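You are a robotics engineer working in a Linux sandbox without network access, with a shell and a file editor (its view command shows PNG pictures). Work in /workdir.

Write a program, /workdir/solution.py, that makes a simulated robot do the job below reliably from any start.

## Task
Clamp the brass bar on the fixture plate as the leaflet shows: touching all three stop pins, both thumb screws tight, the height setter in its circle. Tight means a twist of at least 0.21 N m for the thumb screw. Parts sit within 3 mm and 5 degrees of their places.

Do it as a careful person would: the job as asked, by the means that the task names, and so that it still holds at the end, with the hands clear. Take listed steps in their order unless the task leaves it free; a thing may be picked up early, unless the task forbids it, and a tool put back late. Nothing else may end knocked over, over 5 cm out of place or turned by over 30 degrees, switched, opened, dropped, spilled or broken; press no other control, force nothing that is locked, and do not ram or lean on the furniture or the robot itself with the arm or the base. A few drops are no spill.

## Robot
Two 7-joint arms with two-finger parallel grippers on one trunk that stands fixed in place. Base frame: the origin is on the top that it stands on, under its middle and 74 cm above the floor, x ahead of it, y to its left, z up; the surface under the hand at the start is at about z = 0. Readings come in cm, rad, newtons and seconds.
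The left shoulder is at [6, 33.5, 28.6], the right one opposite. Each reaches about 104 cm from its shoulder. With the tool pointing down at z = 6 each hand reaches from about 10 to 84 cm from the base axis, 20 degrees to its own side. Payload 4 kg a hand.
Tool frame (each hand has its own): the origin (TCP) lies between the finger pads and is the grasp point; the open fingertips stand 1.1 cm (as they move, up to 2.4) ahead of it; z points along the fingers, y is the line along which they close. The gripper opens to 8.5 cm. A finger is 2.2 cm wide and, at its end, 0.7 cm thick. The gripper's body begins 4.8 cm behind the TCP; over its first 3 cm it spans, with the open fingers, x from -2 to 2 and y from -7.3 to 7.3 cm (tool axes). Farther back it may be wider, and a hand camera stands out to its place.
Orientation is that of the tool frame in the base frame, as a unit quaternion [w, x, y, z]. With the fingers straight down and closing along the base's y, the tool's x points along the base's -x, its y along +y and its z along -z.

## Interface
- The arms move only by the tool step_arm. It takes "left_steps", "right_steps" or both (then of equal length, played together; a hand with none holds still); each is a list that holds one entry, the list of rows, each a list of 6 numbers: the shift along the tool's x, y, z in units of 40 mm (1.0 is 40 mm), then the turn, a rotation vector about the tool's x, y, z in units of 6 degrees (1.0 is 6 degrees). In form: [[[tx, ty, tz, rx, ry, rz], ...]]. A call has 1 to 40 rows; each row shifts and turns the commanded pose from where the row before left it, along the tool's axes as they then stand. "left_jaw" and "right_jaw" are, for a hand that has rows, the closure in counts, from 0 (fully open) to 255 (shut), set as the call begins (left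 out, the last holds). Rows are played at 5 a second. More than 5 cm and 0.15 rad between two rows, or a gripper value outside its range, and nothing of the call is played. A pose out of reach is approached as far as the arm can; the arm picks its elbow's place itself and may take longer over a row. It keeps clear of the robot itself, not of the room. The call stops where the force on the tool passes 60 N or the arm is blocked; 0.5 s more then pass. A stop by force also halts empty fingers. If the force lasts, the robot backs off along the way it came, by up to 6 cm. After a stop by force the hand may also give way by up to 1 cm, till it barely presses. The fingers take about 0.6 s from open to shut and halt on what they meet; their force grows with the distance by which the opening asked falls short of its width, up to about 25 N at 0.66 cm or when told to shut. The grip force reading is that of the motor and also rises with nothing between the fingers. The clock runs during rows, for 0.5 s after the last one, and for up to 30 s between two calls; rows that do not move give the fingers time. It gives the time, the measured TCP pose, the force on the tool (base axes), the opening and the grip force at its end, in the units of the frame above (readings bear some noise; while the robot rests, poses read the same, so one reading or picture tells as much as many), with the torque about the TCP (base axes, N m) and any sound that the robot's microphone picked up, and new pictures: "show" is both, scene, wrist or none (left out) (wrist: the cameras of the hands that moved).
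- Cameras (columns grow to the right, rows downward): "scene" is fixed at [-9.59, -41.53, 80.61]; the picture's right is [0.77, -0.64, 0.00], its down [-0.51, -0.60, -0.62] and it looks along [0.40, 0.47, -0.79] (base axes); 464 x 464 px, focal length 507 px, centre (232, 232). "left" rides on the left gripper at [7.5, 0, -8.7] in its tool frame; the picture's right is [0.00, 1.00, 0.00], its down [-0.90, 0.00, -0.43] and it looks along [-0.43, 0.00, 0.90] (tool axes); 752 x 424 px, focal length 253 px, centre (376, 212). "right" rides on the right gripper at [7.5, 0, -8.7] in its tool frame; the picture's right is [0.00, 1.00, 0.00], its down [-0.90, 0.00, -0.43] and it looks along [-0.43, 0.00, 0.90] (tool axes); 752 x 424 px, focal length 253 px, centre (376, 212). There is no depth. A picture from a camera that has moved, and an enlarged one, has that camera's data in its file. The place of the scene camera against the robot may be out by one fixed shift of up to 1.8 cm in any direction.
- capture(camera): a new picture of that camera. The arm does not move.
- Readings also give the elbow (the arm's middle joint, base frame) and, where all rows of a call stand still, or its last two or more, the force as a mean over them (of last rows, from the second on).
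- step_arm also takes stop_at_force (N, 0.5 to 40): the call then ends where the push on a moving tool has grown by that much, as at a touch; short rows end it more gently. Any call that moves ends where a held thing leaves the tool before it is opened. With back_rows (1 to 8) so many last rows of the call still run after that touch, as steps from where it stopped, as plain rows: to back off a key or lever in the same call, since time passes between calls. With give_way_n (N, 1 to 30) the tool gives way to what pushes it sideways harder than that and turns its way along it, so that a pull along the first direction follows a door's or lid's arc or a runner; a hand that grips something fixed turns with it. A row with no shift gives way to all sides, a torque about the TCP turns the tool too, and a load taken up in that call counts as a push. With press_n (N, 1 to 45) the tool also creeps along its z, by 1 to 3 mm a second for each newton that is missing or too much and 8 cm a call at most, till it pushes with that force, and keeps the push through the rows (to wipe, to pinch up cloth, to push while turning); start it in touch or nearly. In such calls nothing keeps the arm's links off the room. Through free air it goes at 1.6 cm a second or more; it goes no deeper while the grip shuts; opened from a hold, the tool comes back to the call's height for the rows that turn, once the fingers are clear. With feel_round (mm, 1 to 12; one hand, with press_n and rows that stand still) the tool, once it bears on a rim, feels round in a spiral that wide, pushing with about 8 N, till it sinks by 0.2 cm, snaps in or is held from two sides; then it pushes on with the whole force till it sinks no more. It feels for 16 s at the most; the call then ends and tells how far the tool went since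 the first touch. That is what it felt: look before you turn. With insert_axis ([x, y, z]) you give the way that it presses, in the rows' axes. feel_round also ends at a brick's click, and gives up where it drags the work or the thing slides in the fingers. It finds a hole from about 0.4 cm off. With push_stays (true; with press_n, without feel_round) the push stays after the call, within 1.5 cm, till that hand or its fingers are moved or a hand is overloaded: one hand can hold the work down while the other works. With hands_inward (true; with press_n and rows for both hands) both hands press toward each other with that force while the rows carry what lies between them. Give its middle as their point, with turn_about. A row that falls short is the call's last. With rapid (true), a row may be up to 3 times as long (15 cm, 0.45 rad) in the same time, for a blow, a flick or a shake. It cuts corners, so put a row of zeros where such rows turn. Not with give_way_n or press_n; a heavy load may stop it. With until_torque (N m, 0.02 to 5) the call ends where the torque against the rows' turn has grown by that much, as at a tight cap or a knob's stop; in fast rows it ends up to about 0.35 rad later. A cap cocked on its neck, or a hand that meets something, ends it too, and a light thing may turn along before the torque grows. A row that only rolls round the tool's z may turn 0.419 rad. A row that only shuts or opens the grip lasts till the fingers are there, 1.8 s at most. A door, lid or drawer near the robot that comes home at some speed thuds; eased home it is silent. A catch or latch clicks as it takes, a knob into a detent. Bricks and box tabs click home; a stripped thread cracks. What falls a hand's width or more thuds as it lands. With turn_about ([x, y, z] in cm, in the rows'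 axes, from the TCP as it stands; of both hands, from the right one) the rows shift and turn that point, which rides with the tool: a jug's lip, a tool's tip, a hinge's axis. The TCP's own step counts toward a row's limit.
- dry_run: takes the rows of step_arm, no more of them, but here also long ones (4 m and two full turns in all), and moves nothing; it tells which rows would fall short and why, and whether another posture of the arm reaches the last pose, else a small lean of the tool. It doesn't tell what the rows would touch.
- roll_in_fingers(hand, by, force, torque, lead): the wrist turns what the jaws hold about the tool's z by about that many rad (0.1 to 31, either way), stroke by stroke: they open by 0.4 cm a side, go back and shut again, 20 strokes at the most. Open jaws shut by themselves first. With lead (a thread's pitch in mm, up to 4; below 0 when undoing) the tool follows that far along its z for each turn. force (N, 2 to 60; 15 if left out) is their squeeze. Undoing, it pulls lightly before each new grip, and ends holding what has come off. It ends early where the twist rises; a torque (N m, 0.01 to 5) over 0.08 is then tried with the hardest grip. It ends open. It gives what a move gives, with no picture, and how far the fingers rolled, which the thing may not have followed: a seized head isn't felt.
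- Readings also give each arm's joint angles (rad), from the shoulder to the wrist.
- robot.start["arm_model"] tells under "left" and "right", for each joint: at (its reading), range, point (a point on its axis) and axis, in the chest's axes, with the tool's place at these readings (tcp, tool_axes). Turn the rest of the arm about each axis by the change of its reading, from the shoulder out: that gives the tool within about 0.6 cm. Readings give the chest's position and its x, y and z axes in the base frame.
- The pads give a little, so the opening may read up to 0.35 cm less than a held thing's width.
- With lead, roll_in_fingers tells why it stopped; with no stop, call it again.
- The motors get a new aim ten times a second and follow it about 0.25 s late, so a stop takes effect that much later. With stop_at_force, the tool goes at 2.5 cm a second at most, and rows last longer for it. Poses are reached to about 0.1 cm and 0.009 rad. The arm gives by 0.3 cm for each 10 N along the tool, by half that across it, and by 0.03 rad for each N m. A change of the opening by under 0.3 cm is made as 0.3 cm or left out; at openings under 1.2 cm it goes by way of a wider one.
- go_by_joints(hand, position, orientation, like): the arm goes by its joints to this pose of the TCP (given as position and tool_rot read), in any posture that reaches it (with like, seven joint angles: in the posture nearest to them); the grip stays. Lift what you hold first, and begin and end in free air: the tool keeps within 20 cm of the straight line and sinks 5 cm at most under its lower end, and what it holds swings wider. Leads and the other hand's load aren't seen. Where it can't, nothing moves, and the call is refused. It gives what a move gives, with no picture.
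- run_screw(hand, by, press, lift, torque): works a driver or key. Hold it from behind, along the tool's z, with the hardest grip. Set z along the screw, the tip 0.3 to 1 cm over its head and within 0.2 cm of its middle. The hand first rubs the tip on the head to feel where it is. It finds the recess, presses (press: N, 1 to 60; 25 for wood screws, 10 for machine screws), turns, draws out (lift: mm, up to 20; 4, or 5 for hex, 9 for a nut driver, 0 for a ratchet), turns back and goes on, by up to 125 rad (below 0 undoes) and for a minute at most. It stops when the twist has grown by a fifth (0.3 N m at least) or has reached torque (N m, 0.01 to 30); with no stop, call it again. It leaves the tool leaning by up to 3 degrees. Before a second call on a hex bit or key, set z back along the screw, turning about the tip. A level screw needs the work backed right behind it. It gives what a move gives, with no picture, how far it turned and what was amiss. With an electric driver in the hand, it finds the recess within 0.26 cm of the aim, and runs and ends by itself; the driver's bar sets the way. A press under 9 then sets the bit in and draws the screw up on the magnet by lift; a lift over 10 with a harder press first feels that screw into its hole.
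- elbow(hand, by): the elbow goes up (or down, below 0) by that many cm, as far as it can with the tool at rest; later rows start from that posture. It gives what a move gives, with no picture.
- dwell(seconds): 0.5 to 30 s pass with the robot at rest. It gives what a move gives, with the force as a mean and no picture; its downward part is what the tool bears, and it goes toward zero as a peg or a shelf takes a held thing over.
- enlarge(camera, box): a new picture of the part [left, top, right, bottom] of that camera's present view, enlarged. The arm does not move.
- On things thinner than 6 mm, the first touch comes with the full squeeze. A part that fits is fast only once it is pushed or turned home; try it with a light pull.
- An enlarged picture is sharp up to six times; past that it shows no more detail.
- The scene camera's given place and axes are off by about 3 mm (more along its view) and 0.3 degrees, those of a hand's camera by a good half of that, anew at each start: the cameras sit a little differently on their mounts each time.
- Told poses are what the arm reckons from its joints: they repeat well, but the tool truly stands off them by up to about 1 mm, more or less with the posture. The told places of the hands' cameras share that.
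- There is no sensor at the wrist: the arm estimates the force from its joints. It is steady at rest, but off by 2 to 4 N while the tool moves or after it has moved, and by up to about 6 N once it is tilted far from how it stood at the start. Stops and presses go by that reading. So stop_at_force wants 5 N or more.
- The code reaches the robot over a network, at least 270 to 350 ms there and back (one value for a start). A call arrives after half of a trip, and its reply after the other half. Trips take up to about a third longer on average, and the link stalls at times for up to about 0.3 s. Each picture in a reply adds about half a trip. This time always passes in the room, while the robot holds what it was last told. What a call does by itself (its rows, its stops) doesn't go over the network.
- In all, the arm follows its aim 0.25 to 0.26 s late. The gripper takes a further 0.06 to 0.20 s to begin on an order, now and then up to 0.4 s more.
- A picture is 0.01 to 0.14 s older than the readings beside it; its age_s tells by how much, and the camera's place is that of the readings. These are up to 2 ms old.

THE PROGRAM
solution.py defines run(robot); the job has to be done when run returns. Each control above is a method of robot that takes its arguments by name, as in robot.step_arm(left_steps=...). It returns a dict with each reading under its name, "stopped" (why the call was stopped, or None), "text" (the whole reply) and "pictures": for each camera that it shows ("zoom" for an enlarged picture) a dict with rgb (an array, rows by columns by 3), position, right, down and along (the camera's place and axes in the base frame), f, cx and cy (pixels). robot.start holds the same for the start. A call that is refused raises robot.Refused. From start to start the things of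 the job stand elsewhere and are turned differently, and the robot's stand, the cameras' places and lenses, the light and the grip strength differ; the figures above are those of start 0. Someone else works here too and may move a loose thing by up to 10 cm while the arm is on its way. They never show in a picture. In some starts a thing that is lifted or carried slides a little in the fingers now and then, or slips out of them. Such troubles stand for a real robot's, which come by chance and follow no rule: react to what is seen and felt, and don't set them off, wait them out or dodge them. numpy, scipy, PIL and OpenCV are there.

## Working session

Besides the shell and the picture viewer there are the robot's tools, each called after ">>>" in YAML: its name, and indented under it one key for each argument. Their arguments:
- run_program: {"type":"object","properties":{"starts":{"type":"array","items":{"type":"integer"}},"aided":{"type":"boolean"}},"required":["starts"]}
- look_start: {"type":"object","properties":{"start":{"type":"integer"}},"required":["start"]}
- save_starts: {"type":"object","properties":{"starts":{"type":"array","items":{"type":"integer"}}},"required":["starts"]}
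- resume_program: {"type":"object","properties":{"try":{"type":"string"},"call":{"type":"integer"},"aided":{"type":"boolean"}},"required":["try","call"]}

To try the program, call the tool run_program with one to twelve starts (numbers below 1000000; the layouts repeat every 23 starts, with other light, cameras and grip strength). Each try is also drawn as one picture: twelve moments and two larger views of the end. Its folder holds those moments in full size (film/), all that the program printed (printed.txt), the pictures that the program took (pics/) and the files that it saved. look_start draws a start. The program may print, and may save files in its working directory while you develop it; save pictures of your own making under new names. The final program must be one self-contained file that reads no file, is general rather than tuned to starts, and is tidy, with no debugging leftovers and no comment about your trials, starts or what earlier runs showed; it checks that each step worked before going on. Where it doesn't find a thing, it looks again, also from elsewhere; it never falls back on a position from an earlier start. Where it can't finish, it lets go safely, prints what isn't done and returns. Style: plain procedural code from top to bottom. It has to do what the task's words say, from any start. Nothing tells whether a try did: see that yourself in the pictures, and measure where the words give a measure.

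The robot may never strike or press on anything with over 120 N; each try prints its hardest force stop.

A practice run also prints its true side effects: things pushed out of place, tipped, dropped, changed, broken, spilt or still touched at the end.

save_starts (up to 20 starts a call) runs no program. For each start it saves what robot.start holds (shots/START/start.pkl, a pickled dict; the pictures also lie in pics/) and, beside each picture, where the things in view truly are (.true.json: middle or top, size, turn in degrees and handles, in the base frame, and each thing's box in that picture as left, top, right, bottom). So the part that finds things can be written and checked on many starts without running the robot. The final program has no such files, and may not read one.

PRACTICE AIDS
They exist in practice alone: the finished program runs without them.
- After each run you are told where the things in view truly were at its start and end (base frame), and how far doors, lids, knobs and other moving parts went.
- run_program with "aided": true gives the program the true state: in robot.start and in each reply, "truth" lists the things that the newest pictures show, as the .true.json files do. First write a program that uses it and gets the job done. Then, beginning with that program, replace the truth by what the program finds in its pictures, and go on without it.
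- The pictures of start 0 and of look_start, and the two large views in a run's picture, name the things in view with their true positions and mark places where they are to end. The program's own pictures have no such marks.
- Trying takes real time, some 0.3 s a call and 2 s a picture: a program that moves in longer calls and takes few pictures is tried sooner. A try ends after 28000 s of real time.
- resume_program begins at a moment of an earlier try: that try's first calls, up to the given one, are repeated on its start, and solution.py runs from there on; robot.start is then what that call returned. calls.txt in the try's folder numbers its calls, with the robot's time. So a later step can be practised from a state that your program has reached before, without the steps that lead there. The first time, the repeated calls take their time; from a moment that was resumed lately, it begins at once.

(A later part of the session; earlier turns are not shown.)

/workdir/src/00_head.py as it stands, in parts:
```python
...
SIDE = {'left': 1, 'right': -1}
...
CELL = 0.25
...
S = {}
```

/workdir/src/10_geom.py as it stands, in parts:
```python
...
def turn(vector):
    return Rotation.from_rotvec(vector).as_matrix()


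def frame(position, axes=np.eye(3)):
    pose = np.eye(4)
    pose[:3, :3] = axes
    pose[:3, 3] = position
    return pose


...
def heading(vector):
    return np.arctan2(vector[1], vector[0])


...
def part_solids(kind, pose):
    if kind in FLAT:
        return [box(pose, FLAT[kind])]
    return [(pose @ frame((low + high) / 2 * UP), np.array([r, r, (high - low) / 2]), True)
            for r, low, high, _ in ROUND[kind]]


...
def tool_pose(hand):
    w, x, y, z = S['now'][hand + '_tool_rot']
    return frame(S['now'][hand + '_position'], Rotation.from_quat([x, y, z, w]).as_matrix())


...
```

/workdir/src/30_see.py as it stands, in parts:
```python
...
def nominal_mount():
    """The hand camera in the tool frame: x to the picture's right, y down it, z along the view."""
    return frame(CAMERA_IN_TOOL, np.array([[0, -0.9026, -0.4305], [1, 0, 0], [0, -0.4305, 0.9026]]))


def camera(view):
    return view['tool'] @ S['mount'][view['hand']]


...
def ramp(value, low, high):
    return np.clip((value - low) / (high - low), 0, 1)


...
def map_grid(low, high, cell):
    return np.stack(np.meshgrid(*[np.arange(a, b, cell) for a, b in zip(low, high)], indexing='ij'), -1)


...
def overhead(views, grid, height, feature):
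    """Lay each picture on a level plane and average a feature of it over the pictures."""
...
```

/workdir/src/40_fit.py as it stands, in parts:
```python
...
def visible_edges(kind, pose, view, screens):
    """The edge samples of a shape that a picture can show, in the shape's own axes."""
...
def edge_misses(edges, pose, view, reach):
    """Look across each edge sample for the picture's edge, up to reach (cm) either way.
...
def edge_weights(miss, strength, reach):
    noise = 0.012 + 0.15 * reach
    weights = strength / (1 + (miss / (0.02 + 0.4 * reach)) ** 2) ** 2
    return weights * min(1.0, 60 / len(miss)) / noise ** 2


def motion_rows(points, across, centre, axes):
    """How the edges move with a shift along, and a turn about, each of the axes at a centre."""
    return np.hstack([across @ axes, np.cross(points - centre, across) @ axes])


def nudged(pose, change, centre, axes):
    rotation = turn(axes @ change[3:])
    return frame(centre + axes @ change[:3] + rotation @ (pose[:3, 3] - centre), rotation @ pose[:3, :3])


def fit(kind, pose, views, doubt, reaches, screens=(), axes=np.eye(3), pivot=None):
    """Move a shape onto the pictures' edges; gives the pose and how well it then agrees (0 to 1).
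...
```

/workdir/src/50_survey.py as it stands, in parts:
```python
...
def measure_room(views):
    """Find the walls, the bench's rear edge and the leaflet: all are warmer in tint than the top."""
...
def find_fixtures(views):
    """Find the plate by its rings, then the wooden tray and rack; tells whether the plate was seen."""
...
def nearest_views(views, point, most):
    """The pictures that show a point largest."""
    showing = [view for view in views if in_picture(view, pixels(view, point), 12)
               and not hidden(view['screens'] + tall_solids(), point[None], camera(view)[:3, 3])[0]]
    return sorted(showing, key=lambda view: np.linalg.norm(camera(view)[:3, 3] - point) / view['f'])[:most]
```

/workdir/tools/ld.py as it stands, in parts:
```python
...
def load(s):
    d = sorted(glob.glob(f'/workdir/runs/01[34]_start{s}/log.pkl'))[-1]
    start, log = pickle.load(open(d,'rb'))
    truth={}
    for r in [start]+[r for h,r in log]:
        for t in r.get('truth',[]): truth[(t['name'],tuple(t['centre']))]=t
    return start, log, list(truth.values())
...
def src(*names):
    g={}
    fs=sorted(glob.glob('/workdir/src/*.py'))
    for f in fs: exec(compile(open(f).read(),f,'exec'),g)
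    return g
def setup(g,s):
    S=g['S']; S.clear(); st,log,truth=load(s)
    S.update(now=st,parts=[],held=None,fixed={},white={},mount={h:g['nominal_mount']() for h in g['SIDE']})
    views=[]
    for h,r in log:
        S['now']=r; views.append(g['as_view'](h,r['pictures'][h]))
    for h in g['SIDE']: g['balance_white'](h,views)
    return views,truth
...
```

```bash
cd /workdir; cat src/50_survey.py; cat exp1.py; cat tools/ld.py; cat tools/truths.py
```

```text
# ---------------------------------------------------------------- finding things

def match(layers, template, yaws):
    """Slide and turn a template of points (x, y, layer) over maps; best score and yaw by cell."""
    best, best_yaw = -np.inf, 0.0
    for yaw in yaws:
        maps = layers(yaw)
        steps = np.round(np.array(template)[:, :2] @ turn(yaw * UP)[:2, :2].T / CELL).astype(int)
        pad = np.abs(steps).max()
        rows, columns = maps[0].shape
        maps = [np.pad(layer.astype(np.float32), pad) for layer in maps]
        total = sum(maps[point[2]][pad + i:pad + i + rows, pad + j:pad + j + columns]
                    for (i, j), point in zip(steps, template)) / len(template)
        best_yaw = np.where(total > best, yaw, best_yaw)
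        best = np.maximum(best, total)
    return best, best_yaw


def peaks(score, apart, least, most):
    """Cells of the highest scores that lie apart."""
    score, found = score.copy(), []
    reach = int(apart / CELL)
    while len(found) < most and score.max() > least:
        i, j = np.unravel_index(score.argmax(), score.shape)
        found.append((i, j))
        score[max(i - reach, 0):i + reach + 1, max(j - reach, 0):j + reach + 1] = -np.inf
    return found


def rim_points(half, inset, layer, end_layer=None):
    x, y = half[0] - inset, half[1] - inset
    sides = [(u, s * y, layer) for u in np.linspace(-x, x, int(2 * x) + 2)[1:-1] for s in (-1, 1)]
    return sides + [(s * x, v, layer if end_layer is None else end_layer)
                    for v in np.linspace(-y, y, int(2 * y) + 3)[1:-1] for s in (-1, 1)]


def find_block(kind, layer, grid, middle):
    """The pose of the rectangle of this kind that a map of its colour shows best, and its score."""
    template = rim_points(FLAT[kind], 0.5, 0) + rim_points(FLAT[kind], -0.5, 1)
    score, yaw = match(lambda _: [layer, 1 - layer], template, np.radians(np.arange(-90, 90, 6)))
    cell = np.unravel_index(score.argmax(), score.shape)
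    return frame([*grid[cell], middle], turn(yaw[cell] * UP)), score[cell]


def measure_room(views):
    """Find the walls, the bench's rear edge and the leaflet: all are warmer in tint than the top."""
    grid = map_grid((-20, -90), (85, 70), CELL)
    S['fixed'] = {}
    warm, count = overhead(views, grid, 0, lambda shade: ramp(shade[..., 0] - shade[..., 2], 0.04, 0.11))
    warm, xs, ys = np.where(count > 0, warm[..., 0], 1.0), grid[:, 0, 0], grid[0, :, 1]
    off_x = warm[:, (ys > -50) & (ys < 50)].mean(1) > 0.8
    off_y = warm[(xs > 12) & (xs < 58)].mean(0) > 0.7
    front, rear = xs[off_x & (xs > 50)].min(initial=85), xs[off_x & (xs < 0)].max(initial=-20)
    right = ys[off_y & (ys < -45)].max(initial=-90)
    template = [(x, y, int(x < 0)) for y in np.arange(-20.5, 21, 1.0) for x in (-0.6, 0.6)]
    template += [(x, s * y, int(y > 21)) for s in (-1, 1) for x in (0.4, 0.8, 1.2, 1.6) for y in (20.4, 22.2)]
    score, yaw = match(lambda _: [warm, 1 - warm], template, np.radians(np.arange(-20, 20.5, 1)))
    score[(xs < 30) | (xs > front - 10)] = 0
    score[:, ys > 40] = 0
    cell = np.unravel_index(score.argmax(), score.shape)
    foot = frame([*grid[cell], 0], turn(yaw[cell] * UP))
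    S['fixed'] = {
        'walls': [box(frame([front + 49.5, 0, 0]), (50, 300, 300)), box(frame([0, right - 49.5, 0]), (300, 50, 300))],
        'leaflet': [box(foot @ frame([0, 0, 0], turn([0, 0.46, 0])) @ frame([6.8, 0, 15]), (7, 21.5, 15.5)),
                    box(foot @ frame([9.7, 0, 0]), (10, 21.5, 1))]}
    S['bench'] = np.array([rear + 0.5, right + 1]), np.array([front - 1, 70])


def find_fixtures(views):
    """Find the plate by its rings, then the wooden tray and rack; tells whether the plate was seen."""
    grid = map_grid(*S['bench'], CELL)
    colours = ['red', 'blue', 'yellow', 'wood', 'black']
    maps = overhead(views, grid, PLATE_TOP, lambda shade: np.dstack([likeness(c, shade) for c in colours]))[0]
    layers = [ndimage.gaussian_filter(maps[..., i], 0.4 / CELL) * 2 for i in range(3)] + [maps[..., 4]]
    template = [(x, y, colours.index(colour)) for x, y, _, colour in RINGS if colour in colours]
    template += [(x, y, 3) for x in (-4, 4) for y in (-9, 9)]
    score, yaw = match(lambda _: layers, template, np.radians(np.arange(-180, 180, 4)))
    cell = np.unravel_index(score.argmax(), score.shape)
    plate = frame([*grid[cell], PLATE_TOP / 2], turn(yaw[cell] * UP))
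    S['plate'], agreement = fit('plate', plate, nearest_views(views, plate[:3, 3], 6),
                                (1, 1, 0.02, 1e-4, 1e-4, 0.1), (0.6, 0.4, 0.3, 0.2, 0.15))
    if agreement < 0.2:
        return False
    S['fixed']['plate'] = part_solids('plate', S['plate'])
    S['bench'][1][1] = min(70, S['plate'][1, 3] + 54)
    wood = maps[..., 3]
    for kind in ('tray', 'rack'):
        if kind == 'rack':
            wood = overhead(views, grid, 2 * FLAT[kind][2], lambda shade: likeness('wood', shade))[0][..., 0]
            wood[distance_to(S['fixed'].get('tray', []), np.dstack([grid, 0 * wood])) < 4] = 0
        pose, score = find_block(kind, wood, grid, FLAT[kind][2])
        if score > 0.65:
            pose = fit(kind, pose, nearest_views(views, pose[:3, 3], 4), (1, 1, 0.01, 1e-4, 1e-4, 0.1),
                       (0.7, 0.5, 0.3, 0.2))[0]
            S['fixed'][kind] = part_solids(kind, pose)
    return True


def nearest_views(views, point, most):
    """The pictures that show a point largest."""
    showing = [view for view in views if in_picture(view, pixels(view, point), 12)
               and not hidden(view['screens'] + tall_solids(), point[None], camera(view)[:3, 3])[0]]
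    return sorted(showing, key=lambda view: np.linalg.norm(camera(view)[:3, 3] - point) / view['f'])[:most]


import pickle, time
STATIONS = [(32, 12, 180, 10), (20, 8, 195, 25), (34, 12, 270, 10), (36, 12, 0, 15), (36, 34, 0, 15), (32, 35, 90, 20), (32, 35, 150, 25)]
def run(robot):
    S.update(robot=robot, now=robot.start, parts=[], held=None, fixed={})
    S['fixed']['walls'] = [box(frame([72, 0, 100]), (10, 200, 100)), box(frame([0, -62, 100]), (200, 10, 100))]
    S['fixed']['leaflet'] = [box(frame([70, 0, 0]), (25, 45, 24))]
    log=[]
    command('step_arm', left_steps=[[[0.]*6]], right_steps=[[[0.]*6]], left_jaw=255, right_jaw=255)
    for hand in ('left','right'):
        s=SIDE[hand]
        for x,y,yaw,tilt in STATIONS:
            t0=time.process_time()
            ok=go_to(hand, frame([x,y*s,30],hand_axes(np.radians(yaw*s),np.radians(tilt))))
            if not ok: print(hand,x,y,yaw,ok)
            if ok:
                r=command('step_arm', **{hand+'_steps':[[[0.]*6]]}, show='wrist')
                log.append((hand,r))
    pickle.dump((robot.start,log),open('log.pkl','wb'))
import pickle, glob, numpy as np, cv2, sys
def load(s):
    d = sorted(glob.glob(f'/workdir/runs/01[34]_start{s}/log.pkl'))[-1]
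    start, log = pickle.load(open(d,'rb'))
    truth={}
    for r in [start]+[r for h,r in log]:
        for t in r.get('truth',[]): truth[(t['name'],tuple(t['centre']))]=t
    return start, log, list(truth.values())
def project(pic,P):
    d=np.asarray(P,float)-pic['position']; z=d@pic['along']
    return np.stack([pic['cx']+pic['f']*(d@pic['right'])/z, pic['cy']+pic['f']*(d@pic['down'])/z],-1), z
def src(*names):
    g={}
    fs=sorted(glob.glob('/workdir/src/*.py'))
    for f in fs: exec(compile(open(f).read(),f,'exec'),g)
    return g
def setup(g,s):
    S=g['S']; S.clear(); st,log,truth=load(s)
    S.update(now=st,parts=[],held=None,fixed={},white={},mount={h:g['nominal_mount']() for h in g['SIDE']})
    views=[]
    for h,r in log:
        S['now']=r; views.append(g['as_view'](h,r['pictures'][h]))
    for h in g['SIDE']: g['balance_white'](h,views)
    return views,truth
def show(ims,cols,name='a'):
    ims=[np.ascontiguousarray(i) for i in ims]
    while len(ims)%cols: ims.append(ims[0]*0)
    cv2.imwrite(f'/workdir/view/{name}.png',np.vstack([np.hstack(ims[i:i+cols]) for i in range(0,len(ims),cols)])[...,::-1])
def u8(a): 
    a=np.clip(np.nan_to_num(a)*255,0,255).astype(np.uint8)[::-1,::-1]
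    return a if a.ndim==3 and a.shape[2]==3 else np.dstack([a]*3)
import json,sys,glob
for s in sys.argv[1:]:
    seen={}
    for c in ['scene','left','right']:
        for t in json.load(open(f'shots/{s}/pics/000_{c}.true.json'))['things']:
            seen[(t['name'],tuple(t['centre']))]=t
    print('start',s)
    for k in sorted(seen):
        t=seen[k]; print('   ',t['name'],t['centre'],t['size'],'yaw',t['yaw'],'tilt',t['tilt'],{a:b for a,b in t.items() if a not in('name','centre','size','yaw','tilt','box')})
```

View /workdir/start0/pics/000_scene.png

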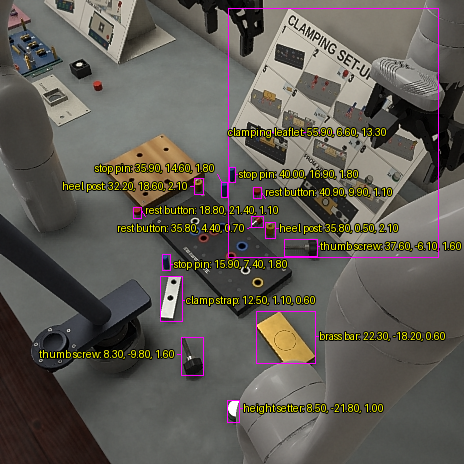

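```bash
cd /workdir; ls runs; ls runs/014_start0 runs/014_start0/pics | head -40; python3 tools/truths.py 0; cat tools/base.py | head -80; cat exp_lib.py
```

```text
002_start1
004_start0
005_start0
006_start9
007_start0
007_start1
007_start10
007_start11
007_start2
007_start3
007_start4
007_start5
007_start6
007_start7
007_start8
008_start0
009_start0
010_start0
011_start0
012_start0
013_start12
013_start13
013_start14
013_start15
013_start16
013_start17
013_start18
013_start19
013_start20
013_start21
013_start22
014_start0
014_start1
014_start10
014_start11
014_start2
014_start3
014_start4
014_start5
014_start6
014_start7
014_start8
014_start9
runs/014_start0:
calls.txt
film
film.png
log.pkl
pics
printed.txt
solution.py

runs/014_start0/pics:
000_left.json
000_left.png
000_right.json
000_right.png
000_scene.json
000_scene.png
005_left.json
005_left.png
008_left.json
008_left.png
011_left.json
011_left.png
014_left.json
014_left.png
017_left.json
017_left.png
020_left.json
020_left.png
022_left.json
022_left.png
028_right.json
028_right.png
030_right.json
030_right.png
033_right.json
033_right.png
036_right.json
036_right.png
039_right.json
039_right.png
start 0
    brass bar [22.3, -18.2, 0.6] [10.0, 5.0, 1.2] yaw -97.0 tilt 0 {'foot_top_z': [0.0, 1.2]}
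    clamp strap [12.5, 1.1, 0.6] [8.6, 2.4, 1.2] yaw 44.0 tilt 0 {'foot_top_z': [0.0, 1.2]}
    clamp strap [38.2, -18.5, 0.6] [8.6, 2.4, 1.2] yaw 23.0 tilt 0 {'foot_top_z': [0.0, 1.2]}
    clamping leaflet [55.9, 6.6, 13.3] [42.0, 19.3, 26.5] yaw -96.0 tilt 0 {'foot_top_z': [0.0, 26.5]}
    heel post [32.2, 18.6, 2.1] [1.8, 1.8, 4.2] yaw -118.0 tilt 0 {'foot_top_z': [0.0, 4.2]}
    heel post [35.8, 0.5, 2.1] [1.8, 1.8, 4.2] yaw 142.0 tilt 0 {'foot_top_z': [0.0, 4.2]}
    height setter [8.5, -21.8, 1.0] [3.0, 3.0, 2.0] yaw 27.0 tilt 0 {'foot_top_z': [0.0, 2.0]}
    rest button [18.8, 21.4, 1.1] [1.6, 1.6, 2.2] yaw 131.0 tilt 0 {'foot_top_z': [0.0, 2.2]}
    rest button [35.8, 4.4, 0.7] [1.6, 1.6, 2.2] yaw 79.0 tilt 75 {'foot_top_z': [-0.6, 2.1]}
    rest button [40.9, 9.9, 1.1] [1.6, 1.6, 2.2] yaw 30.0 tilt 0 {'foot_top_z': [0.0, 2.2]}
    stop pin [15.9, 7.4, 1.8] [1.2, 1.2, 3.6] yaw 129.0 tilt 0 {'foot_top_z': [0.0, 3.6]}
    stop pin [35.9, 14.6, 1.8] [1.2, 1.2, 3.6] yaw 34.0 tilt 0 {'foot_top_z': [0.0, 3.6]}
    stop pin [40.0, 16.9, 1.8] [1.2, 1.2, 3.6] yaw 1.0 tilt 0 {'foot_top_z': [0.0, 3.6]}
    thumb screw [8.3, -9.8, 1.6] [3.1, 3.1, 6.1] yaw 72.0 tilt 90 {'foot_top_z': [0.0, 3.1]}
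    thumb screw [37.6, -6.1, 1.6] [3.1, 3.1, 6.1] yaw 140.0 tilt 90 {'foot_top_z': [0.0, 3.1]}
import numpy as np, cv2, pickle, time
from scipy.spatial.transform import Rotation as Rot

def qmat(q):
    return Rot.from_quat([q[1], q[2], q[3], q[0]]).as_matrix()
def down(yaw_deg, tilt_deg=0.0):
    R0 = np.diag([-1.0, 1.0, -1.0])
    return Rot.from_euler('z', yaw_deg, degrees=True).as_matrix() @ R0 @ Rot.from_euler('y', tilt_deg, degrees=True).as_matrix()
class S: pass
def init(robot):
    S.robot = robot; S.last = robot.start
    S.cmd = {h: (np.array(robot.start[h+'_position'], float), qmat(robot.start[h+'_tool_rot'])) for h in ('left','right')}
def pose(h):
    return np.array(S.last[h+'_position'], float), qmat(S.last[h+'_tool_rot'])
def rows_to(p0, R0, p1, R1, step=3.0, turn=0.12):
    rv = Rot.from_matrix(R0.T @ R1).as_rotvec()
    n = int(max(1, np.ceil(np.linalg.norm(p1-p0)/step), np.ceil(np.linalg.norm(rv)/turn)))
    rows = []; R = R0
    for i in range(n):
        rows.append(list(R.T @ (p1-p0)/n/4.0) + list(np.degrees(rv/n)/6.0))
        R = R @ Rot.from_rotvec(rv/n).as_matrix()
    return [[float(v) for v in r] for r in rows]
def move(h, p, R=None, jaw=None, step=3.0, turn=0.12, **kw):
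    p0, R0 = pose(h)
    if R is None: R = R0
    rows = rows_to(p0, R0, np.array(p, float), R, step, turn)
    while rows:
        a = {h+'_steps': [rows[:40]]}
        if jaw is not None: a[h+'_jaw'] = int(jaw)
        a.update(kw)
        S.last = S.robot.step_arm(**a); rows = rows[40:]
        if S.last['stopped']: print('stopped', S.last['stopped']); break
    return S.last
def brief(h, tag=''):
    r = S.last
    print(tag, 't', r['time_s'], h, r[h+'_position'], r[h+'_tool_rot'], 'F', r[h+'_contact_force'], 'T', r[h+'_ft_torque'], 'open', r[h+'_opening'], 'grip', r[h+'_grip_force'], r['stopped'])
def rz(a): return Rot.from_euler('z', a).as_matrix()
def ry(a): return Rot.from_euler('y', a).as_matrix()
def ik(h, p, R, j3=0.0):
    s = 1 if h == 'left' else -1
    L1, L2, L3 = 42.08, 31.43, 30.95
    d = np.array(p, float) - L3*R[:, 2] - [6, 33*s, 28.59]
    q4 = np.arccos(np.clip((d@d-L1*L1-L2*L2)/(2*L1*L2), -1, 1))
    v = np.array([L2*np.sin(q4)*np.cos(j3), L2*np.sin(q4)*np.sin(j3), L1+L2*np.cos(q4)])
    q2 = np.arccos(np.clip(d[2]/np.hypot(v[0], v[2]), -1, 1)) - np.arctan2(v[0], v[2])
    az = np.arctan2(d[1], d[0]) - np.arctan2(v[1], np.cos(q2)*v[0]+np.sin(q2)*v[2])
    M = (rz(az)@ry(q2)@rz(j3)@ry(q4)).T @ R @ np.diag([-1., -1, 1])
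    a, b, c = Rot.from_matrix(M).as_euler('ZYZ')
    w = lambda x: (x+np.pi) % (2*np.pi) - np.pi
    sols = [np.array([-s*az, q2, s*j3, q4, s*a, b, s*c]), np.array([-s*az, q2, s*j3, q4, s*w(a+np.pi), -b, s*w(c+np.pi)])]
    return sorted(sols, key=lambda q: abs(q[4])+10*(abs(q[6])>3.0))
def goj(h, p, R, j3=0.0, say=True):
    q = ik(h, p, R, j3)[0]; q0 = np.array(S.last[h+'_joint angles']); t0 = S.last['time_s']
    x, y, z, w = Rot.from_matrix(R).as_quat()
    try:
        S.last = S.robot.go_by_joints(hand=h, position=[float(v) for v in p], orientation=[float(w), float(x), float(y), float(z)], like=[float(v) for v in q])
    except S.robot.Refused as e:
        print('refused', p, q.round(2), e); return
    r = S.last
    if say: print(h, 'dt %.1f dq %.2f' % (r['time_s']-t0, abs(q-q0).max()), 'qerr %.2f' % abs(q-r[h+'_joint angles']).max(), 'perr', (np.array(r[h+'_position'])-p).round(2), 'rerr %.4f' % Rot.from_matrix(R.T@pose(h)[1]).magnitude(), r['stopped'])
    return r
def px(pic, P):
    d = np.array(P, float) - pic['position']
    z = d @ pic['along']
    return pic['cx'] + pic['f']*(d @ pic['right'])/z, pic['cy'] + pic['f']*(d @ pic['down'])/z
def campic(h):
    p, R = pose(h)
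    return dict(position=p+R@[7.5,0,-8.7], right=R@[0,1,0], down=R@[-0.9027,0,-0.4302], along=R@[-0.4302,0,0.9027], f=252.9, cx=376, cy=212)
def zoom(h, P, w):
    u, v = px(campic(h), P); hh = w*424/752
    l = int(np.clip(u-w/2, 0, 752-w)); t = int(np.clip(v-hh/2, 0, 424-hh))
    return S.robot.enlarge(camera=h, box=[l, t, int(l+w), int(t+hh)])['pictures']['zoom']
def jaw(h, c, n=4):
    S.last = S.robot.step_arm(**{h+'_steps': [[[0]*6]*n], h+'_jaw': int(c)}); return S.last
def tip(w): return 1.1+np.sqrt(5.75**2-(w/2-.57)**2)-4.4
def cnt(w): return int(np.clip((8.51-w)/0.0335,0,255))
def RR(psi,t=0):
    p,t=np.radians([psi,t]); x=np.array([np.cos(t)*np.cos(p),np.cos(t)*np.sin(p),np.sin(t)]); z=np.array([np.sin(t)*np.cos(p),np.sin(t)*np.sin(p),-np.cos(t)])
    return np.stack([x,np.cross(z,x),z],1)
def tr(name):
    return [(t['centre'],t['yaw'],t['tilt']) for t in S.last.get('truth',[]) if name in t['name'].split()]
def b(h,tag):
    r=S.last; print(tag,r['time_s'],r[h+'_position'],'F',r[h+'_contact_force'],'w',r[h+'_opening'],(r['stopped'] or '')[:70])
def look(h):
    S.last=S.robot.step_arm(**{h+'_steps':[[[0]*6]]},show='wrist'); return S.last
UP=np.array([0,0,1.])
def pick(h,T,R,w,wo,z=False):
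    P=np.array(T,float)-tip(w)*R[:,2]
    assert goj(h,P+7*UP,R,say=False); jaw(h,cnt(wo),1)
    move(h,P,R,step=2.0); jaw(h,255,1); b(h,'shut')
    move(h,P+8*UP,R,step=2.0,show='wrist' if z else 'none')
    if z: zoom(h,pose(h)[0]+2.5*R[:,2],300)
def put(h,T,R,w,wo,depth,z=False,feel=True):
    P=np.array(T,float)-tip(w)*R[:,2]
    assert goj(h,P+(depth+5)*UP,R,say=False)
    move(h,P+(depth+.4)*UP,R,step=2.0,show='wrist' if z else 'none')
    if z: zoom(h,pose(h)[0]+2.5*R[:,2],300)
    move(h,P-.3*UP,R,step=0.15,stop_at_force=6); b(h,'in want z %.2f'%P[2])
    if feel and pose(h)[0][2]>P[2]+0.3:
        S.last=S.robot.step_arm(**{h+'_steps':[[[0]*6]*3]},press_n=8,feel_round=3,insert_axis=[float(v) for v in -R.T@UP]); b(h,'feel')
    jaw(h,cnt(wo),1)
    p=pose(h)[0]
    move(h,p+7*UP,R,step=2.0,show='wrist')
    if z: zoom(h,np.array(T),300)
def park(h):
    goj(h,np.array([30,45 if h=='left' else -42,25.]),RR(90 if h=='left' else 0),say=False)
C=np.array([26.0,4.0,0])
```

```bash
cd /workdir; cat > /tmp/t1.py <<'E'
import sys; sys.path.insert(0,'/workdir/tools')
from ld import *
g=src(); globals().update(g)
for s in range(23):
    views,truth=setup(g,s)
    grid = map_grid((-20, -90), (85, 70), CELL)
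    w,count=overhead(views,grid,0,lambda sh: sh[...,0]-sh[...,2]); w=w[...,0]
    xs,ys=grid[:,0,0],grid[0,:,1]
    w=np.where(count>0,w,np.nan)
    prof=np.nanmedian(w[:,(ys>-50)&(ys<50)],1)
    i=np.searchsorted(xs,[56,60,63,64,65,66,68,69,70,71,73,74,75,76,80])
    print(s,' '.join('%.2f'%v for v in prof[i]))
E
python3 /tmp/t1.py 2>&1 | grep -v Warn | grep -v "return "
```

```text
0 0.04 0.08 0.06 0.05 0.06 0.04 0.04 0.03 0.09 0.10 0.10 0.10 0.10 0.10 0.10
1 0.00 0.03 0.06 0.05 0.05 0.04 0.05 0.05 0.05 0.04 0.04 0.08 0.11 0.11 0.11
2 0.04 0.05 0.04 0.04 0.03 0.02 0.02 0.02 0.02 0.01 0.02 0.02 0.09 0.09 0.09
3 0.02 0.08 0.06 0.04 0.03 0.03 0.04 0.04 0.04 0.04 0.04 0.04 0.09 0.10 0.10
4 0.01 0.07 0.03 0.05 0.05 0.04 0.04 0.04 0.04 0.04 0.03 0.06 0.09 0.10 0.09
5 0.03 0.08 0.05 0.05 0.06 0.02 0.04 0.03 0.04 0.03 0.04 0.04 0.10 0.11 0.11
6 0.07 0.08 0.06 0.07 0.06 0.03 0.04 0.04 0.04 0.04 0.04 0.07 0.10 0.10 0.10
7 0.01 0.03 0.05 0.04 0.01 0.03 0.03 0.05 0.05 0.06 0.05 0.07 0.11 0.11 0.11
8 0.01 0.02 0.05 0.05 0.06 0.04 0.03 0.05 0.05 0.04 0.04 0.05 0.10 0.10 0.11
9 0.05 0.06 0.06 0.05 0.10 0.11 0.10 0.10 0.10 0.10 0.10 0.10 0.10 0.10 0.10
10 0.06 0.05 0.05 0.05 0.07 0.02 0.02 0.02 0.03 0.02 0.03 0.05 0.08 0.10 0.10
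11 0.04 0.05 0.08 0.08 0.08 0.04 0.04 0.04 0.09 0.11 0.11 0.11 0.11 0.11 0.11
12 0.01 0.04 0.04 0.04 0.04 0.02 0.02 0.02 0.03 0.02 0.04 0.04 0.09 0.10 0.12
13 0.02 0.09 0.07 0.07 0.07 0.04 0.04 0.04 0.09 0.10 0.10 0.10 0.10 0.10 0.10
14 0.06 0.06 0.06 0.07 0.08 0.08 0.09 0.03 0.03 0.02 0.02 0.04 0.11 0.11 0.12
15 0.00 0.04 0.07 0.06 0.06 0.03 0.04 0.05 0.04 0.03 0.03 0.03 0.09 0.10 0.10
16 0.01 0.03 0.05 0.04 0.03 0.03 0.02 0.02 0.02 0.02 0.01 0.02 0.08 0.08 0.09
17 0.08 0.06 0.06 0.06 0.04 0.02 0.02 0.03 0.10 0.11 0.11 0.11 0.11 0.11 0.11
18 0.04 0.05 0.07 0.08 0.07 0.05 0.04 0.04 0.10 0.10 0.10 0.10 0.10 0.10 0.10
19 0.06 0.08 0.05 0.04 0.04 0.03 0.03 0.03 0.10 0.10 0.10 0.10 0.10 0.10 0.10
20 0.02 0.03 0.05 0.05 0.05 0.05 0.05 0.06 0.06 0.05 0.04 0.05 0.10 0.10 0.11
21 0.01 0.01 0.02 0.02 0.02 0.02 0.03 0.03 0.04 0.04 0.04 0.03 0.08 0.09 0.10
22 0.01 0.05 0.05 0.06 0.07 0.02 0.04 0.04 0.05 0.05 0.05 0.04 0.10 0.11 0.11
```

```bash
cd /workdir; python3 - <<'E'
import re
p='src/50_survey.py'; t=open(p).read()
a=t.index("    warm, count = overhead(views, grid, 0, lambda shade: ramp(shade"); b=t.index("    front, rear = ")
t=t[:a]+'''    tint, count = overhead(views, grid, 0, lambda shade: shade[..., 0] - shade[..., 2])
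    tint, xs, ys = np.where(count > 0, tint[..., 0], 1.0), grid[:, 0, 0], grid[0, :, 1]
    off_x = np.percentile(tint[:, (ys > -50) & (ys < 50)], 15, axis=1) > 0.05
    off_y = np.percentile(tint[(xs > 12) & (xs < 58)], 25, axis=0) > 0.05
    warm = ramp(tint, 0.03, 0.09)
'''+t[b:]
open(p,'w').write(t)
E
cat > /tmp/t1.py <<'E'
import sys,time; sys.path.insert(0,'/workdir/tools')
from ld import *
g=src(); globals().update(g)
for s in range(23):
    views,truth=setup(g,s); t0=time.time()
    measure_room(views); ok=find_fixtures(views)
    P=S['plate']; lf=[t for t in truth if 'leaflet' in t['name']][0]
    L=S['fixed']['leaflet'][1][0]
    print(s,ok,P[:2,3].round(1),'yaw %.1f'%np.degrees(heading(P[:3,0])),'bench',(S['bench'][0]-P[:2,3]).round(1),(S['bench'][1]-P[:2,3]).round(1),'leaf',(L[:2,3]-lf['centre'][:2]).round(1),round(np.degrees(heading(L[:3,0]))-lf['yaw']-90),list(S['fixed'])[3:],'%.1f'%(time.time()-t0))
E
python3 /tmp/t1.py
```

```text
0 True [26.1  4. ] yaw 0.2 bench [-36.1 -62. ] [42.9 54. ] leaf [0.5 0.1] 0 ['tray', 'rack'] 3.1
1 True [31.2 -1. ] yaw -0.2 bench [-36.2 -61.5] [42.3 54. ] leaf [ 0.4 -0.4] 0 ['tray', 'rack'] 2.9
2 True [31.  -0.9] yaw 0.2 bench [-36.3 -62.1] [42.7 54. ] leaf [0.5 0. ] 0 ['tray', 'rack'] 2.8
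3 True [31.   9.1] yaw -0.2 bench [-36.3 -62.4] [43. 54.] leaf [ 0.2 -0.2] 0 ['tray', 'rack'] 3.1
4 True [31.1 -0.7] yaw 0.1 bench [-36.1 -62.3] [42.4 54. ] leaf [ 0.3 -0.1] 0 ['tray', 'rack'] 3.1
5 True [31.1  9.1] yaw -0.1 bench [-36.1 -62.1] [42.7 54. ] leaf [0.4 0.2] -1 ['tray', 'rack'] 2.9
6 True [31.1 -1.3] yaw -0.2 bench [-36.1 -60.9] [42.4 54. ] leaf [ 0.1 -0.3] 0 ['tray', 'rack'] 2.9
7 True [ 31.1 -11.1] yaw 0.0 bench [-36.1 -61.7] [42.1 54. ] leaf [ 0.2 -0.4] 0 ['tray', 'rack'] 3.1
8 True [ 31.  -10.9] yaw 0.0 bench [-36.3 -62.1] [42.7 54. ] leaf [ 0.2 -0.6] 0 ['tray', 'rack'] 3.1
9 True [ 21.1 -10.9] yaw 0.1 bench [-36.4 -61.8] [42.4 54. ] leaf [ 0.2 -0.4] -1 ['tray', 'rack'] 2.9
10 True [31.   9.2] yaw -0.2 bench [-36.  -62.4] [42.8 54. ] leaf [0.2 0.1] 0 ['tray', 'rack'] 2.6
11 True [26. -1.] yaw 0.1 bench [-36.2 -61.7] [42.8 54. ] leaf [ 0.4 -0.6] -1 ['tray', 'rack'] 2.7
12 True [31.1  9.4] yaw -0.2 bench [-36.1 -62.4] [42.7 54. ] leaf [ 0.2 -0.2] 0 ['tray', 'rack'] 2.5
13 True [26.  -5.9] yaw 1.7 bench [-36.  -62.1] [42.7 54. ] leaf [ 0.2 -0.3] 1 ['tray', 'rack'] 3.0
14 True [ 30.8 -20.8] yaw -0.3 bench [-35.8 -61.9] [42.7 54. ] leaf [ 0.2 -0.9] 0 ['tray', 'rack'] 3.3
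15 True [ 31.3 -10.9] yaw 0.1 bench [-36.3 -62.1] [42.5 54. ] leaf [ 0.6 -0.5] 0 ['tray', 'rack'] 3.1
16 True [31.1 -0.7] yaw 0.2 bench [-36.1 -62. ] [44.6 54. ] leaf [0.5 0.2] -1 ['tray', 'rack'] 3.1
17 True [26.2 14.1] yaw 0.0 bench [-35.9 -62.1] [42.3 54. ] leaf [ 0.3 -0.2] 0 ['tray', 'rack'] 2.9
18 True [26.  -6.2] yaw -0.0 bench [-36.  -61.5] [42.5 54. ] leaf [ 0.4 -0.3] 0 ['tray', 'rack'] 2.8
19 True [25.9 -5.9] yaw 0.1 bench [-36.2 -61.8] [42.6 54. ] leaf [0.3 0.4] 1 ['tray', 'rack'] 2.9
20 True [31.   8.9] yaw -0.1 bench [-36.3 -61.9] [42.7 54. ] leaf [0.4 0.1] -1 ['tray', 'rack'] 2.7
21 True [31.   8.7] yaw -0.0 bench [-36.3 -61.7] [42.7 54. ] leaf [ 0.3 -0.5] 0 ['tray', 'rack'] 2.9
22 True [31.1 -5.8] yaw 0.1 bench [-36.3 -62.5] [42.4 54. ] leaf [ 0.3 -0.3] 0 ['tray', 'rack'] 2.8
```

```bash
cd /workdir; cat > /tmp/t2.py <<'E'
import sys,time; sys.path.insert(0,'/workdir/tools')
from ld import *
g=src(); globals().update(g)
for s in (0,5,13):
    st,log,truth=load(s)
    for h,r in log[1::4]:
        S['now']=r; p=r['pictures'][h]
        C=frame(p['position'],np.stack([p['right'],p['down'],p['along']],1))
        D=np.linalg.inv(tool_pose(h)@nominal_mount())@C
        print(s,h,D[:3,3].round(3),Rotation.from_matrix(D[:3,:3]).as_rotvec().round(4),round(p['f'],2),p['cx'],p['cy'])
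print(p['position'],p['right'],r[h+'_tool_rot'],r[h+'_position'], p.keys())
E
python3 /tmp/t2.py; ls runs/011_start0/pics | tr '\n' ' '; ls runs/012_start0/pics | tr '\n' ' '; ls runs/009_start0/pics runs/010_start0/pics| grep png | tr '\n' ' '
```

```text
0 left [ 0.013  0.093 -0.042] [ 0.0018 -0.0018 -0.0019] 252.9 376.0 212.0
0 left [ 0.044 -0.006 -0.024] [-0.0003 -0.001   0.0015] 252.9 376.0 212.0
0 right [-0.01  -0.065 -0.031] [-0.0006  0.0005  0.0022] 252.9 376.0 212.0
0 right [0.08  0.028 0.013] [ 0.0015 -0.001   0.0002] 252.9 376.0 212.0
5 left [ 0.029  0.059 -0.034] [-0.0002 -0.0007 -0.0018] 252.9 376.0 212.0
5 left [ 0.055 -0.049 -0.001] [-0.0004 -0.0014 -0.0009] 252.9 376.0 212.0
5 right [-0.07  -0.075 -0.014] [-0.0007 -0.0005 -0.0017] 252.9 376.0 212.0
5 right [ 0.128 -0.046 -0.013] [-0.0008 -0.0022 -0.0028] 252.9 376.0 212.0
13 left [ 0.032 -0.046 -0.04 ] [-0.0005 -0.0013 -0.0018] 252.9 376.0 212.0
13 left [-0.012  0.011 -0.02 ] [ 0.0002 -0.0008  0.0003] 252.9 376.0 212.0
13 right [-0.035  0.035 -0.023] [-0.0009 -0.0008  0.0002] 252.9 376.0 212.0
13 right [-0.014 -0.056 -0.024] [-0.0002 -0.001  -0.0001] 252.9 376.0 212.0
[ 29.23 -36.63  41.08] [-5.004e-01  8.658e-01  5.000e-04] [-0.208, -0.253, 0.943, -0.055] [31.99, -35.0, 30.01] dict_keys(['position', 'right', 'down', 'along', 'f', 'cx', 'cy', 'age_s', 'rgb'])
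000_left.json 000_left.png 000_right.json 000_right.png 000_scene.json 000_scene.png 008_left.json 008_left.png 009_zoom.json 009_zoom.png 012_left.json 012_left.png 013_zoom.json 013_zoom.png 018_left.json 018_left.png 019_zoom.json 019_zoom.png 025_left.json 025_left.png 027_zoom.json 027_zoom.png 030_left.json 030_left.png 031_zoom.json 031_zoom.png 035_left.json 035_left.png 036_zoom.json 036_zoom.png 042_left.json 042_left.png 044_zoom.json 044_zoom.png 046_left.json 046_left.png 047_zoom.json 047_zoom.png 052_left.json 052_left.png 054_zoom.json 054_zoom.png 060_left.json 060_left.png 061_zoom.json 061_zoom.png 064_left.json 064_left.png 065_zoom.json 065_zoom.png 069_left.json 069_left.png 070_zoom.json 070_zoom.png 076_left.json 076_left.png 078_zoom.json 078_zoom.png 080_left.json 080_left.png 081_zoom.json 081_zoom.png 085_left.json 085_left.png 086_zoom.json 086_zoom.png 000_left.json 000_left.png 000_right.json 000_right.png 000_scene.json 000_scene.png 016_left.json 016_left.png 022_left.json 022_left.png 023_zoom.json 023_zoom.png 026_left.json 026_left.png 027_zoom.json 027_zoom.png 031_left.json 031_left.png 032_zoom.json 032_zoom.png 038_left.json 038_left.png 040_zoom.json 040_zoom.png 000_left.png 000_right.png 000_scene.png 031_left.png 000_left.png 000_right.png 000_scene.png 029_left.png 
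```

```bash
cd /workdir; cat >> src/40_fit.py <<'E'
def calibrate(views):
    """Fit the plate, and each camera's place on its hand, to the rings in many pictures."""
    doubt = np.array([1, 1, 1e-3, 1e-4, 1e-4, 0.1] + 2 * [0.15, 0.15, 0.15, 0.003, 0.003, 0.003])
    moved = np.zeros(18)
    seen = [(view, visible_edges('plate', S['plate'], view, bench_solids_above_plate())) for view in views]
    for reach in (0.4, 0.3, 0.2, 0.15, 0.1, 0.1):
        matrix = np.diag(doubt ** -2)
        pull = -matrix @ moved
        for view, edges in seen:
            if len(edges[0]) < 60:
                continue
            points, across, miss, strength, _ = edge_misses(edges, S['plate'], view, reach)
            lens, first = camera(view), 6 if view['hand'] == 'left' else 12
            rows = np.zeros((len(miss), 18))
            rows[:, :6] = motion_rows(points, across, S['plate'][:3, 3], np.eye(3))
            rows[:, first:first + 6] = -motion_rows(points, across, lens[:3, 3], lens[:3, :3])
            weights = edge_weights(miss, strength, reach) * 0.1 * min(view['f'] / 500, 1) ** 2
            matrix += rows.T @ (rows * weights[:, None])
            pull += rows.T @ (weights * miss)
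        change = np.linalg.solve(matrix, pull)
        moved += change
        S['plate'] = nudged(S['plate'], change[:6], S['plate'][:3, 3], np.eye(3))
        for hand, part in (('left', change[6:12]), ('right', change[12:])):
            S['mount'][hand] = S['mount'][hand] @ frame(part[:3], turn(part[3:]))
    S['fixed']['plate'] = part_solids('plate', S['plate'])


E
sed -i 's/bench_solids_above_plate()/tall_solids()/' src/40_fit.py
cat > /tmp/t2.py <<'E'
import sys,time; sys.path.insert(0,'/workdir/tools')
from ld import *
g=src(); globals().update(g)
for s in (0,5,13,8,17):
  for mode in (0,1):
    views,truth=setup(g,s); st,log,_=load(s)
    if mode:
        for v,(h,r) in zip(views,log):
            p=r['pictures'][h]; C=frame(p['position'],np.stack([p['right'],p['down'],p['along']],1)); v['tool']=C@np.linalg.inv(nominal_mount())
    measure_room(views); find_fixtures(views)
    for v in views: v['f0']=v['f']
    calibrate(views); calibrate(views);calibrate(views)
    res=[]
    for v in nearest_views(views,S['plate'][:3,3],10):
        P,a=fit('plate',S['plate'],[v],(1,1,1e-3,1e-4,1e-4,1e-4),(0.3,0.2,0.15,0.1))
        res.append((P-S['plate'])[:2,3])
    print(s,mode,S['plate'][:2,3].round(2),'rms',np.sqrt((np.array(res)**2).sum(1).mean()).round(3),[ (np.linalg.inv(nominal_mount())@S['mount'][h])[:3,3].round(2) for h in SIDE])
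E
python3 /tmp/t2.py
```

```text
0 0 [26.09  4.01] rms 0.029 [array([0.06, 0.01, 0.09]), array([-0.11,  0.  , -0.04])]
0 1 [26.06  4.03] rms 0.033 [array([-0.  , -0.02,  0.28]), array([-0.16, -0.  , -0.02])]
5 0 [31.04  8.98] rms 0.023 [array([ 0.05,  0.01, -0.05]), array([-0.06, -0.02,  0.14])]
5 1 [30.96  9.03] rms 0.028 [array([ 0.09, -0.03, -0.05]), array([-0.03,  0.  ,  0.15])]
13 0 [26.05 -5.96] rms 0.03 [array([-0.05, -0.05, -0.07]), array([ 0.08, -0.02,  0.12])]
13 1 [25.96 -6.04] rms 0.022 [array([-0.02, -0.08, -0.11]), array([ 0.05, -0.02,  0.11])]
8 0 [ 31.01 -11.01] rms 0.043 [array([ 0.05, -0.03,  0.2 ]), array([ 0.  , -0.02,  0.12])]
8 1 [ 31.02 -11.03] rms 0.019 [array([-0.02, -0.01,  0.24]), array([-0.04, -0.01,  0.1 ])]
17 0 [26.02 14.01] rms 0.038 [array([ 0.1 , -0.13, -0.04]), array([-0.07, -0.1 , -0.07])]
17 1 [26.02 14.01] rms 0.029 [array([ 0.09, -0.12, -0.01]), array([-0.02, -0.12, -0.11])]
```

```bash
cd /workdir; python3 tools/mont.py view/a.png 3 0.6 runs/011_start0/pics/{009,013,019,027,031,036,070,078,086}_zoom.png 2>&1 | tail -1; cat tools/mont.py; python3 - <<'E'
import sys; sys.path.insert(0,'/workdir/tools')
from ld import *
import collections
for s in range(23):
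    st,log,truth=load(s)
    c=collections.Counter(t['name'] for t in truth)
    odd=[(t['name'],t['centre'],t['tilt']) for t in truth if t['name'] in('brass bar','clamp strap','height setter') and (t['tilt']!=0 or t['centre'][2]>1.05)]
    print(s,[c[n] for n in ('rest button','stop pin','heel post','brass bar','clamp strap','thumb screw','height setter')],[n for n in c if n not in ('rest button','stop pin','heel post','brass bar','clamp strap','thumb screw','height setter','clamping leaflet')][:3],odd,[(t['centre'][2],t['tilt']) for t in truth if t['name']=='thumb screw'])
E
```

```text
import sys
from PIL import Image, ImageDraw
out=sys.argv[1]; cols=int(sys.argv[2]); scale=float(sys.argv[3]); fs=sys.argv[4:]
ims=[]
for f in fs:
    im=Image.open(f).convert('RGB')
    if im.size[0]!=im.size[1]: im=im.rotate(180)
    im=im.resize((int(im.size[0]*scale),int(im.size[1]*scale)),Image.LANCZOS)
    ImageDraw.Draw(im).text((3,3),f.split('/')[-1],fill=(0,255,0)); ims.append(im)
w=max(i.size[0] for i in ims); h=max(i.size[1] for i in ims)
M=Image.new('RGB',(w*cols,h*((len(ims)+cols-1)//cols)))
for i,im in enumerate(ims): M.paste(im,(w*(i%cols),h*(i//cols)))
M.save(out)
0 [3, 3, 2, 1, 2, 2, 1] ['speed knob', 'cover'] [] [(1.6, 90), (1.6, 90)]
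1 [3, 3, 2, 1, 2, 2, 1] ['speed knob', 'cover'] [] [(1.6, 90), (1.6, 90)]
2 [3, 3, 2, 1, 2, 2, 1] ['speed knob', 'cover', 'fan'] [] [(1.6, 90), (1.6, 90)]
3 [3, 3, 2, 1, 2, 2, 1] ['speed knob', 'cover', 'fan'] [] [(1.6, 90), (1.6, 90)]
4 [3, 3, 2, 1, 2, 2, 1] ['speed knob', 'cover', 'fan'] [] [(1.6, 90), (1.1, 76)]
5 [3, 3, 2, 1, 2, 2, 1] ['speed knob', 'cover', 'fan'] [] [(1.6, 90), (1.6, 90)]
6 [3, 3, 2, 1, 2, 2, 1] ['speed knob', 'cover'] [] [(1.6, 90), (1.6, 90)]
7 [3, 3, 2, 1, 2, 2, 1] ['speed knob', 'cover'] [] [(1.6, 90), (1.6, 90)]
8 [3, 3, 2, 1, 2, 2, 1] ['speed knob', 'cover'] [] [(1.6, 90), (1.6, 90)]
9 [3, 3, 2, 1, 2, 2, 1] ['speed knob', 'fan', 'cover'] [] [(1.6, 90), (1.6, 90)]
10 [3, 3, 2, 1, 2, 2, 1] ['speed knob', 'cover', 'fan'] [] [(1.6, 90), (1.6, 90)]
11 [3, 3, 2, 1, 2, 2, 1] ['speed knob', 'cover', 'fan'] [] [(1.6, 90), (1.6, 90)]
12 [3, 3, 2, 1, 2, 2, 1] ['speed knob', 'fan', 'cover'] [] [(1.6, 90), (1.6, 90)]
13 [3, 3, 2, 1, 2, 2, 1] ['speed knob', 'cover', 'fan'] [] [(1.6, 90), (1.6, 90)]
14 [3, 3, 2, 1, 2, 2, 1] ['speed knob', 'cover', 'fan'] [] [(1.6, 90), (1.6, 90)]
15 [3, 3, 2, 1, 2, 2, 1] ['speed knob', 'cover'] [] [(1.6, 90), (1.6, 90)]
16 [3, 3, 2, 1, 2, 2, 1] ['speed knob', 'cover', 'fan'] [] [(1.6, 90), (1.6, 90)]
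17 [3, 3, 2, 1, 2, 2, 1] ['speed knob', 'cover'] [] [(1.6, 90), (1.6, 90)]
18 [3, 3, 2, 1, 2, 2, 1] ['speed knob', 'cover', 'fan'] [] [(1.6, 90), (1.6, 90)]
19 [3, 3, 2, 1, 2, 2, 1] ['speed knob', 'cover', 'fan'] [] [(1.6, 90), (1.6, 90)]
20 [3, 3, 2, 1, 2, 2, 1] ['speed knob', 'cover'] [] [(1.6, 90), (1.6, 90)]
21 [3, 3, 2, 1, 2, 2, 1] ['speed knob', 'cover'] [] [(1.6, 90), (1.6, 90)]
22 [3, 3, 2, 1, 2, 2, 1] ['speed knob', 'cover'] [] [(1.6, 90), (1.6, 90)]
```

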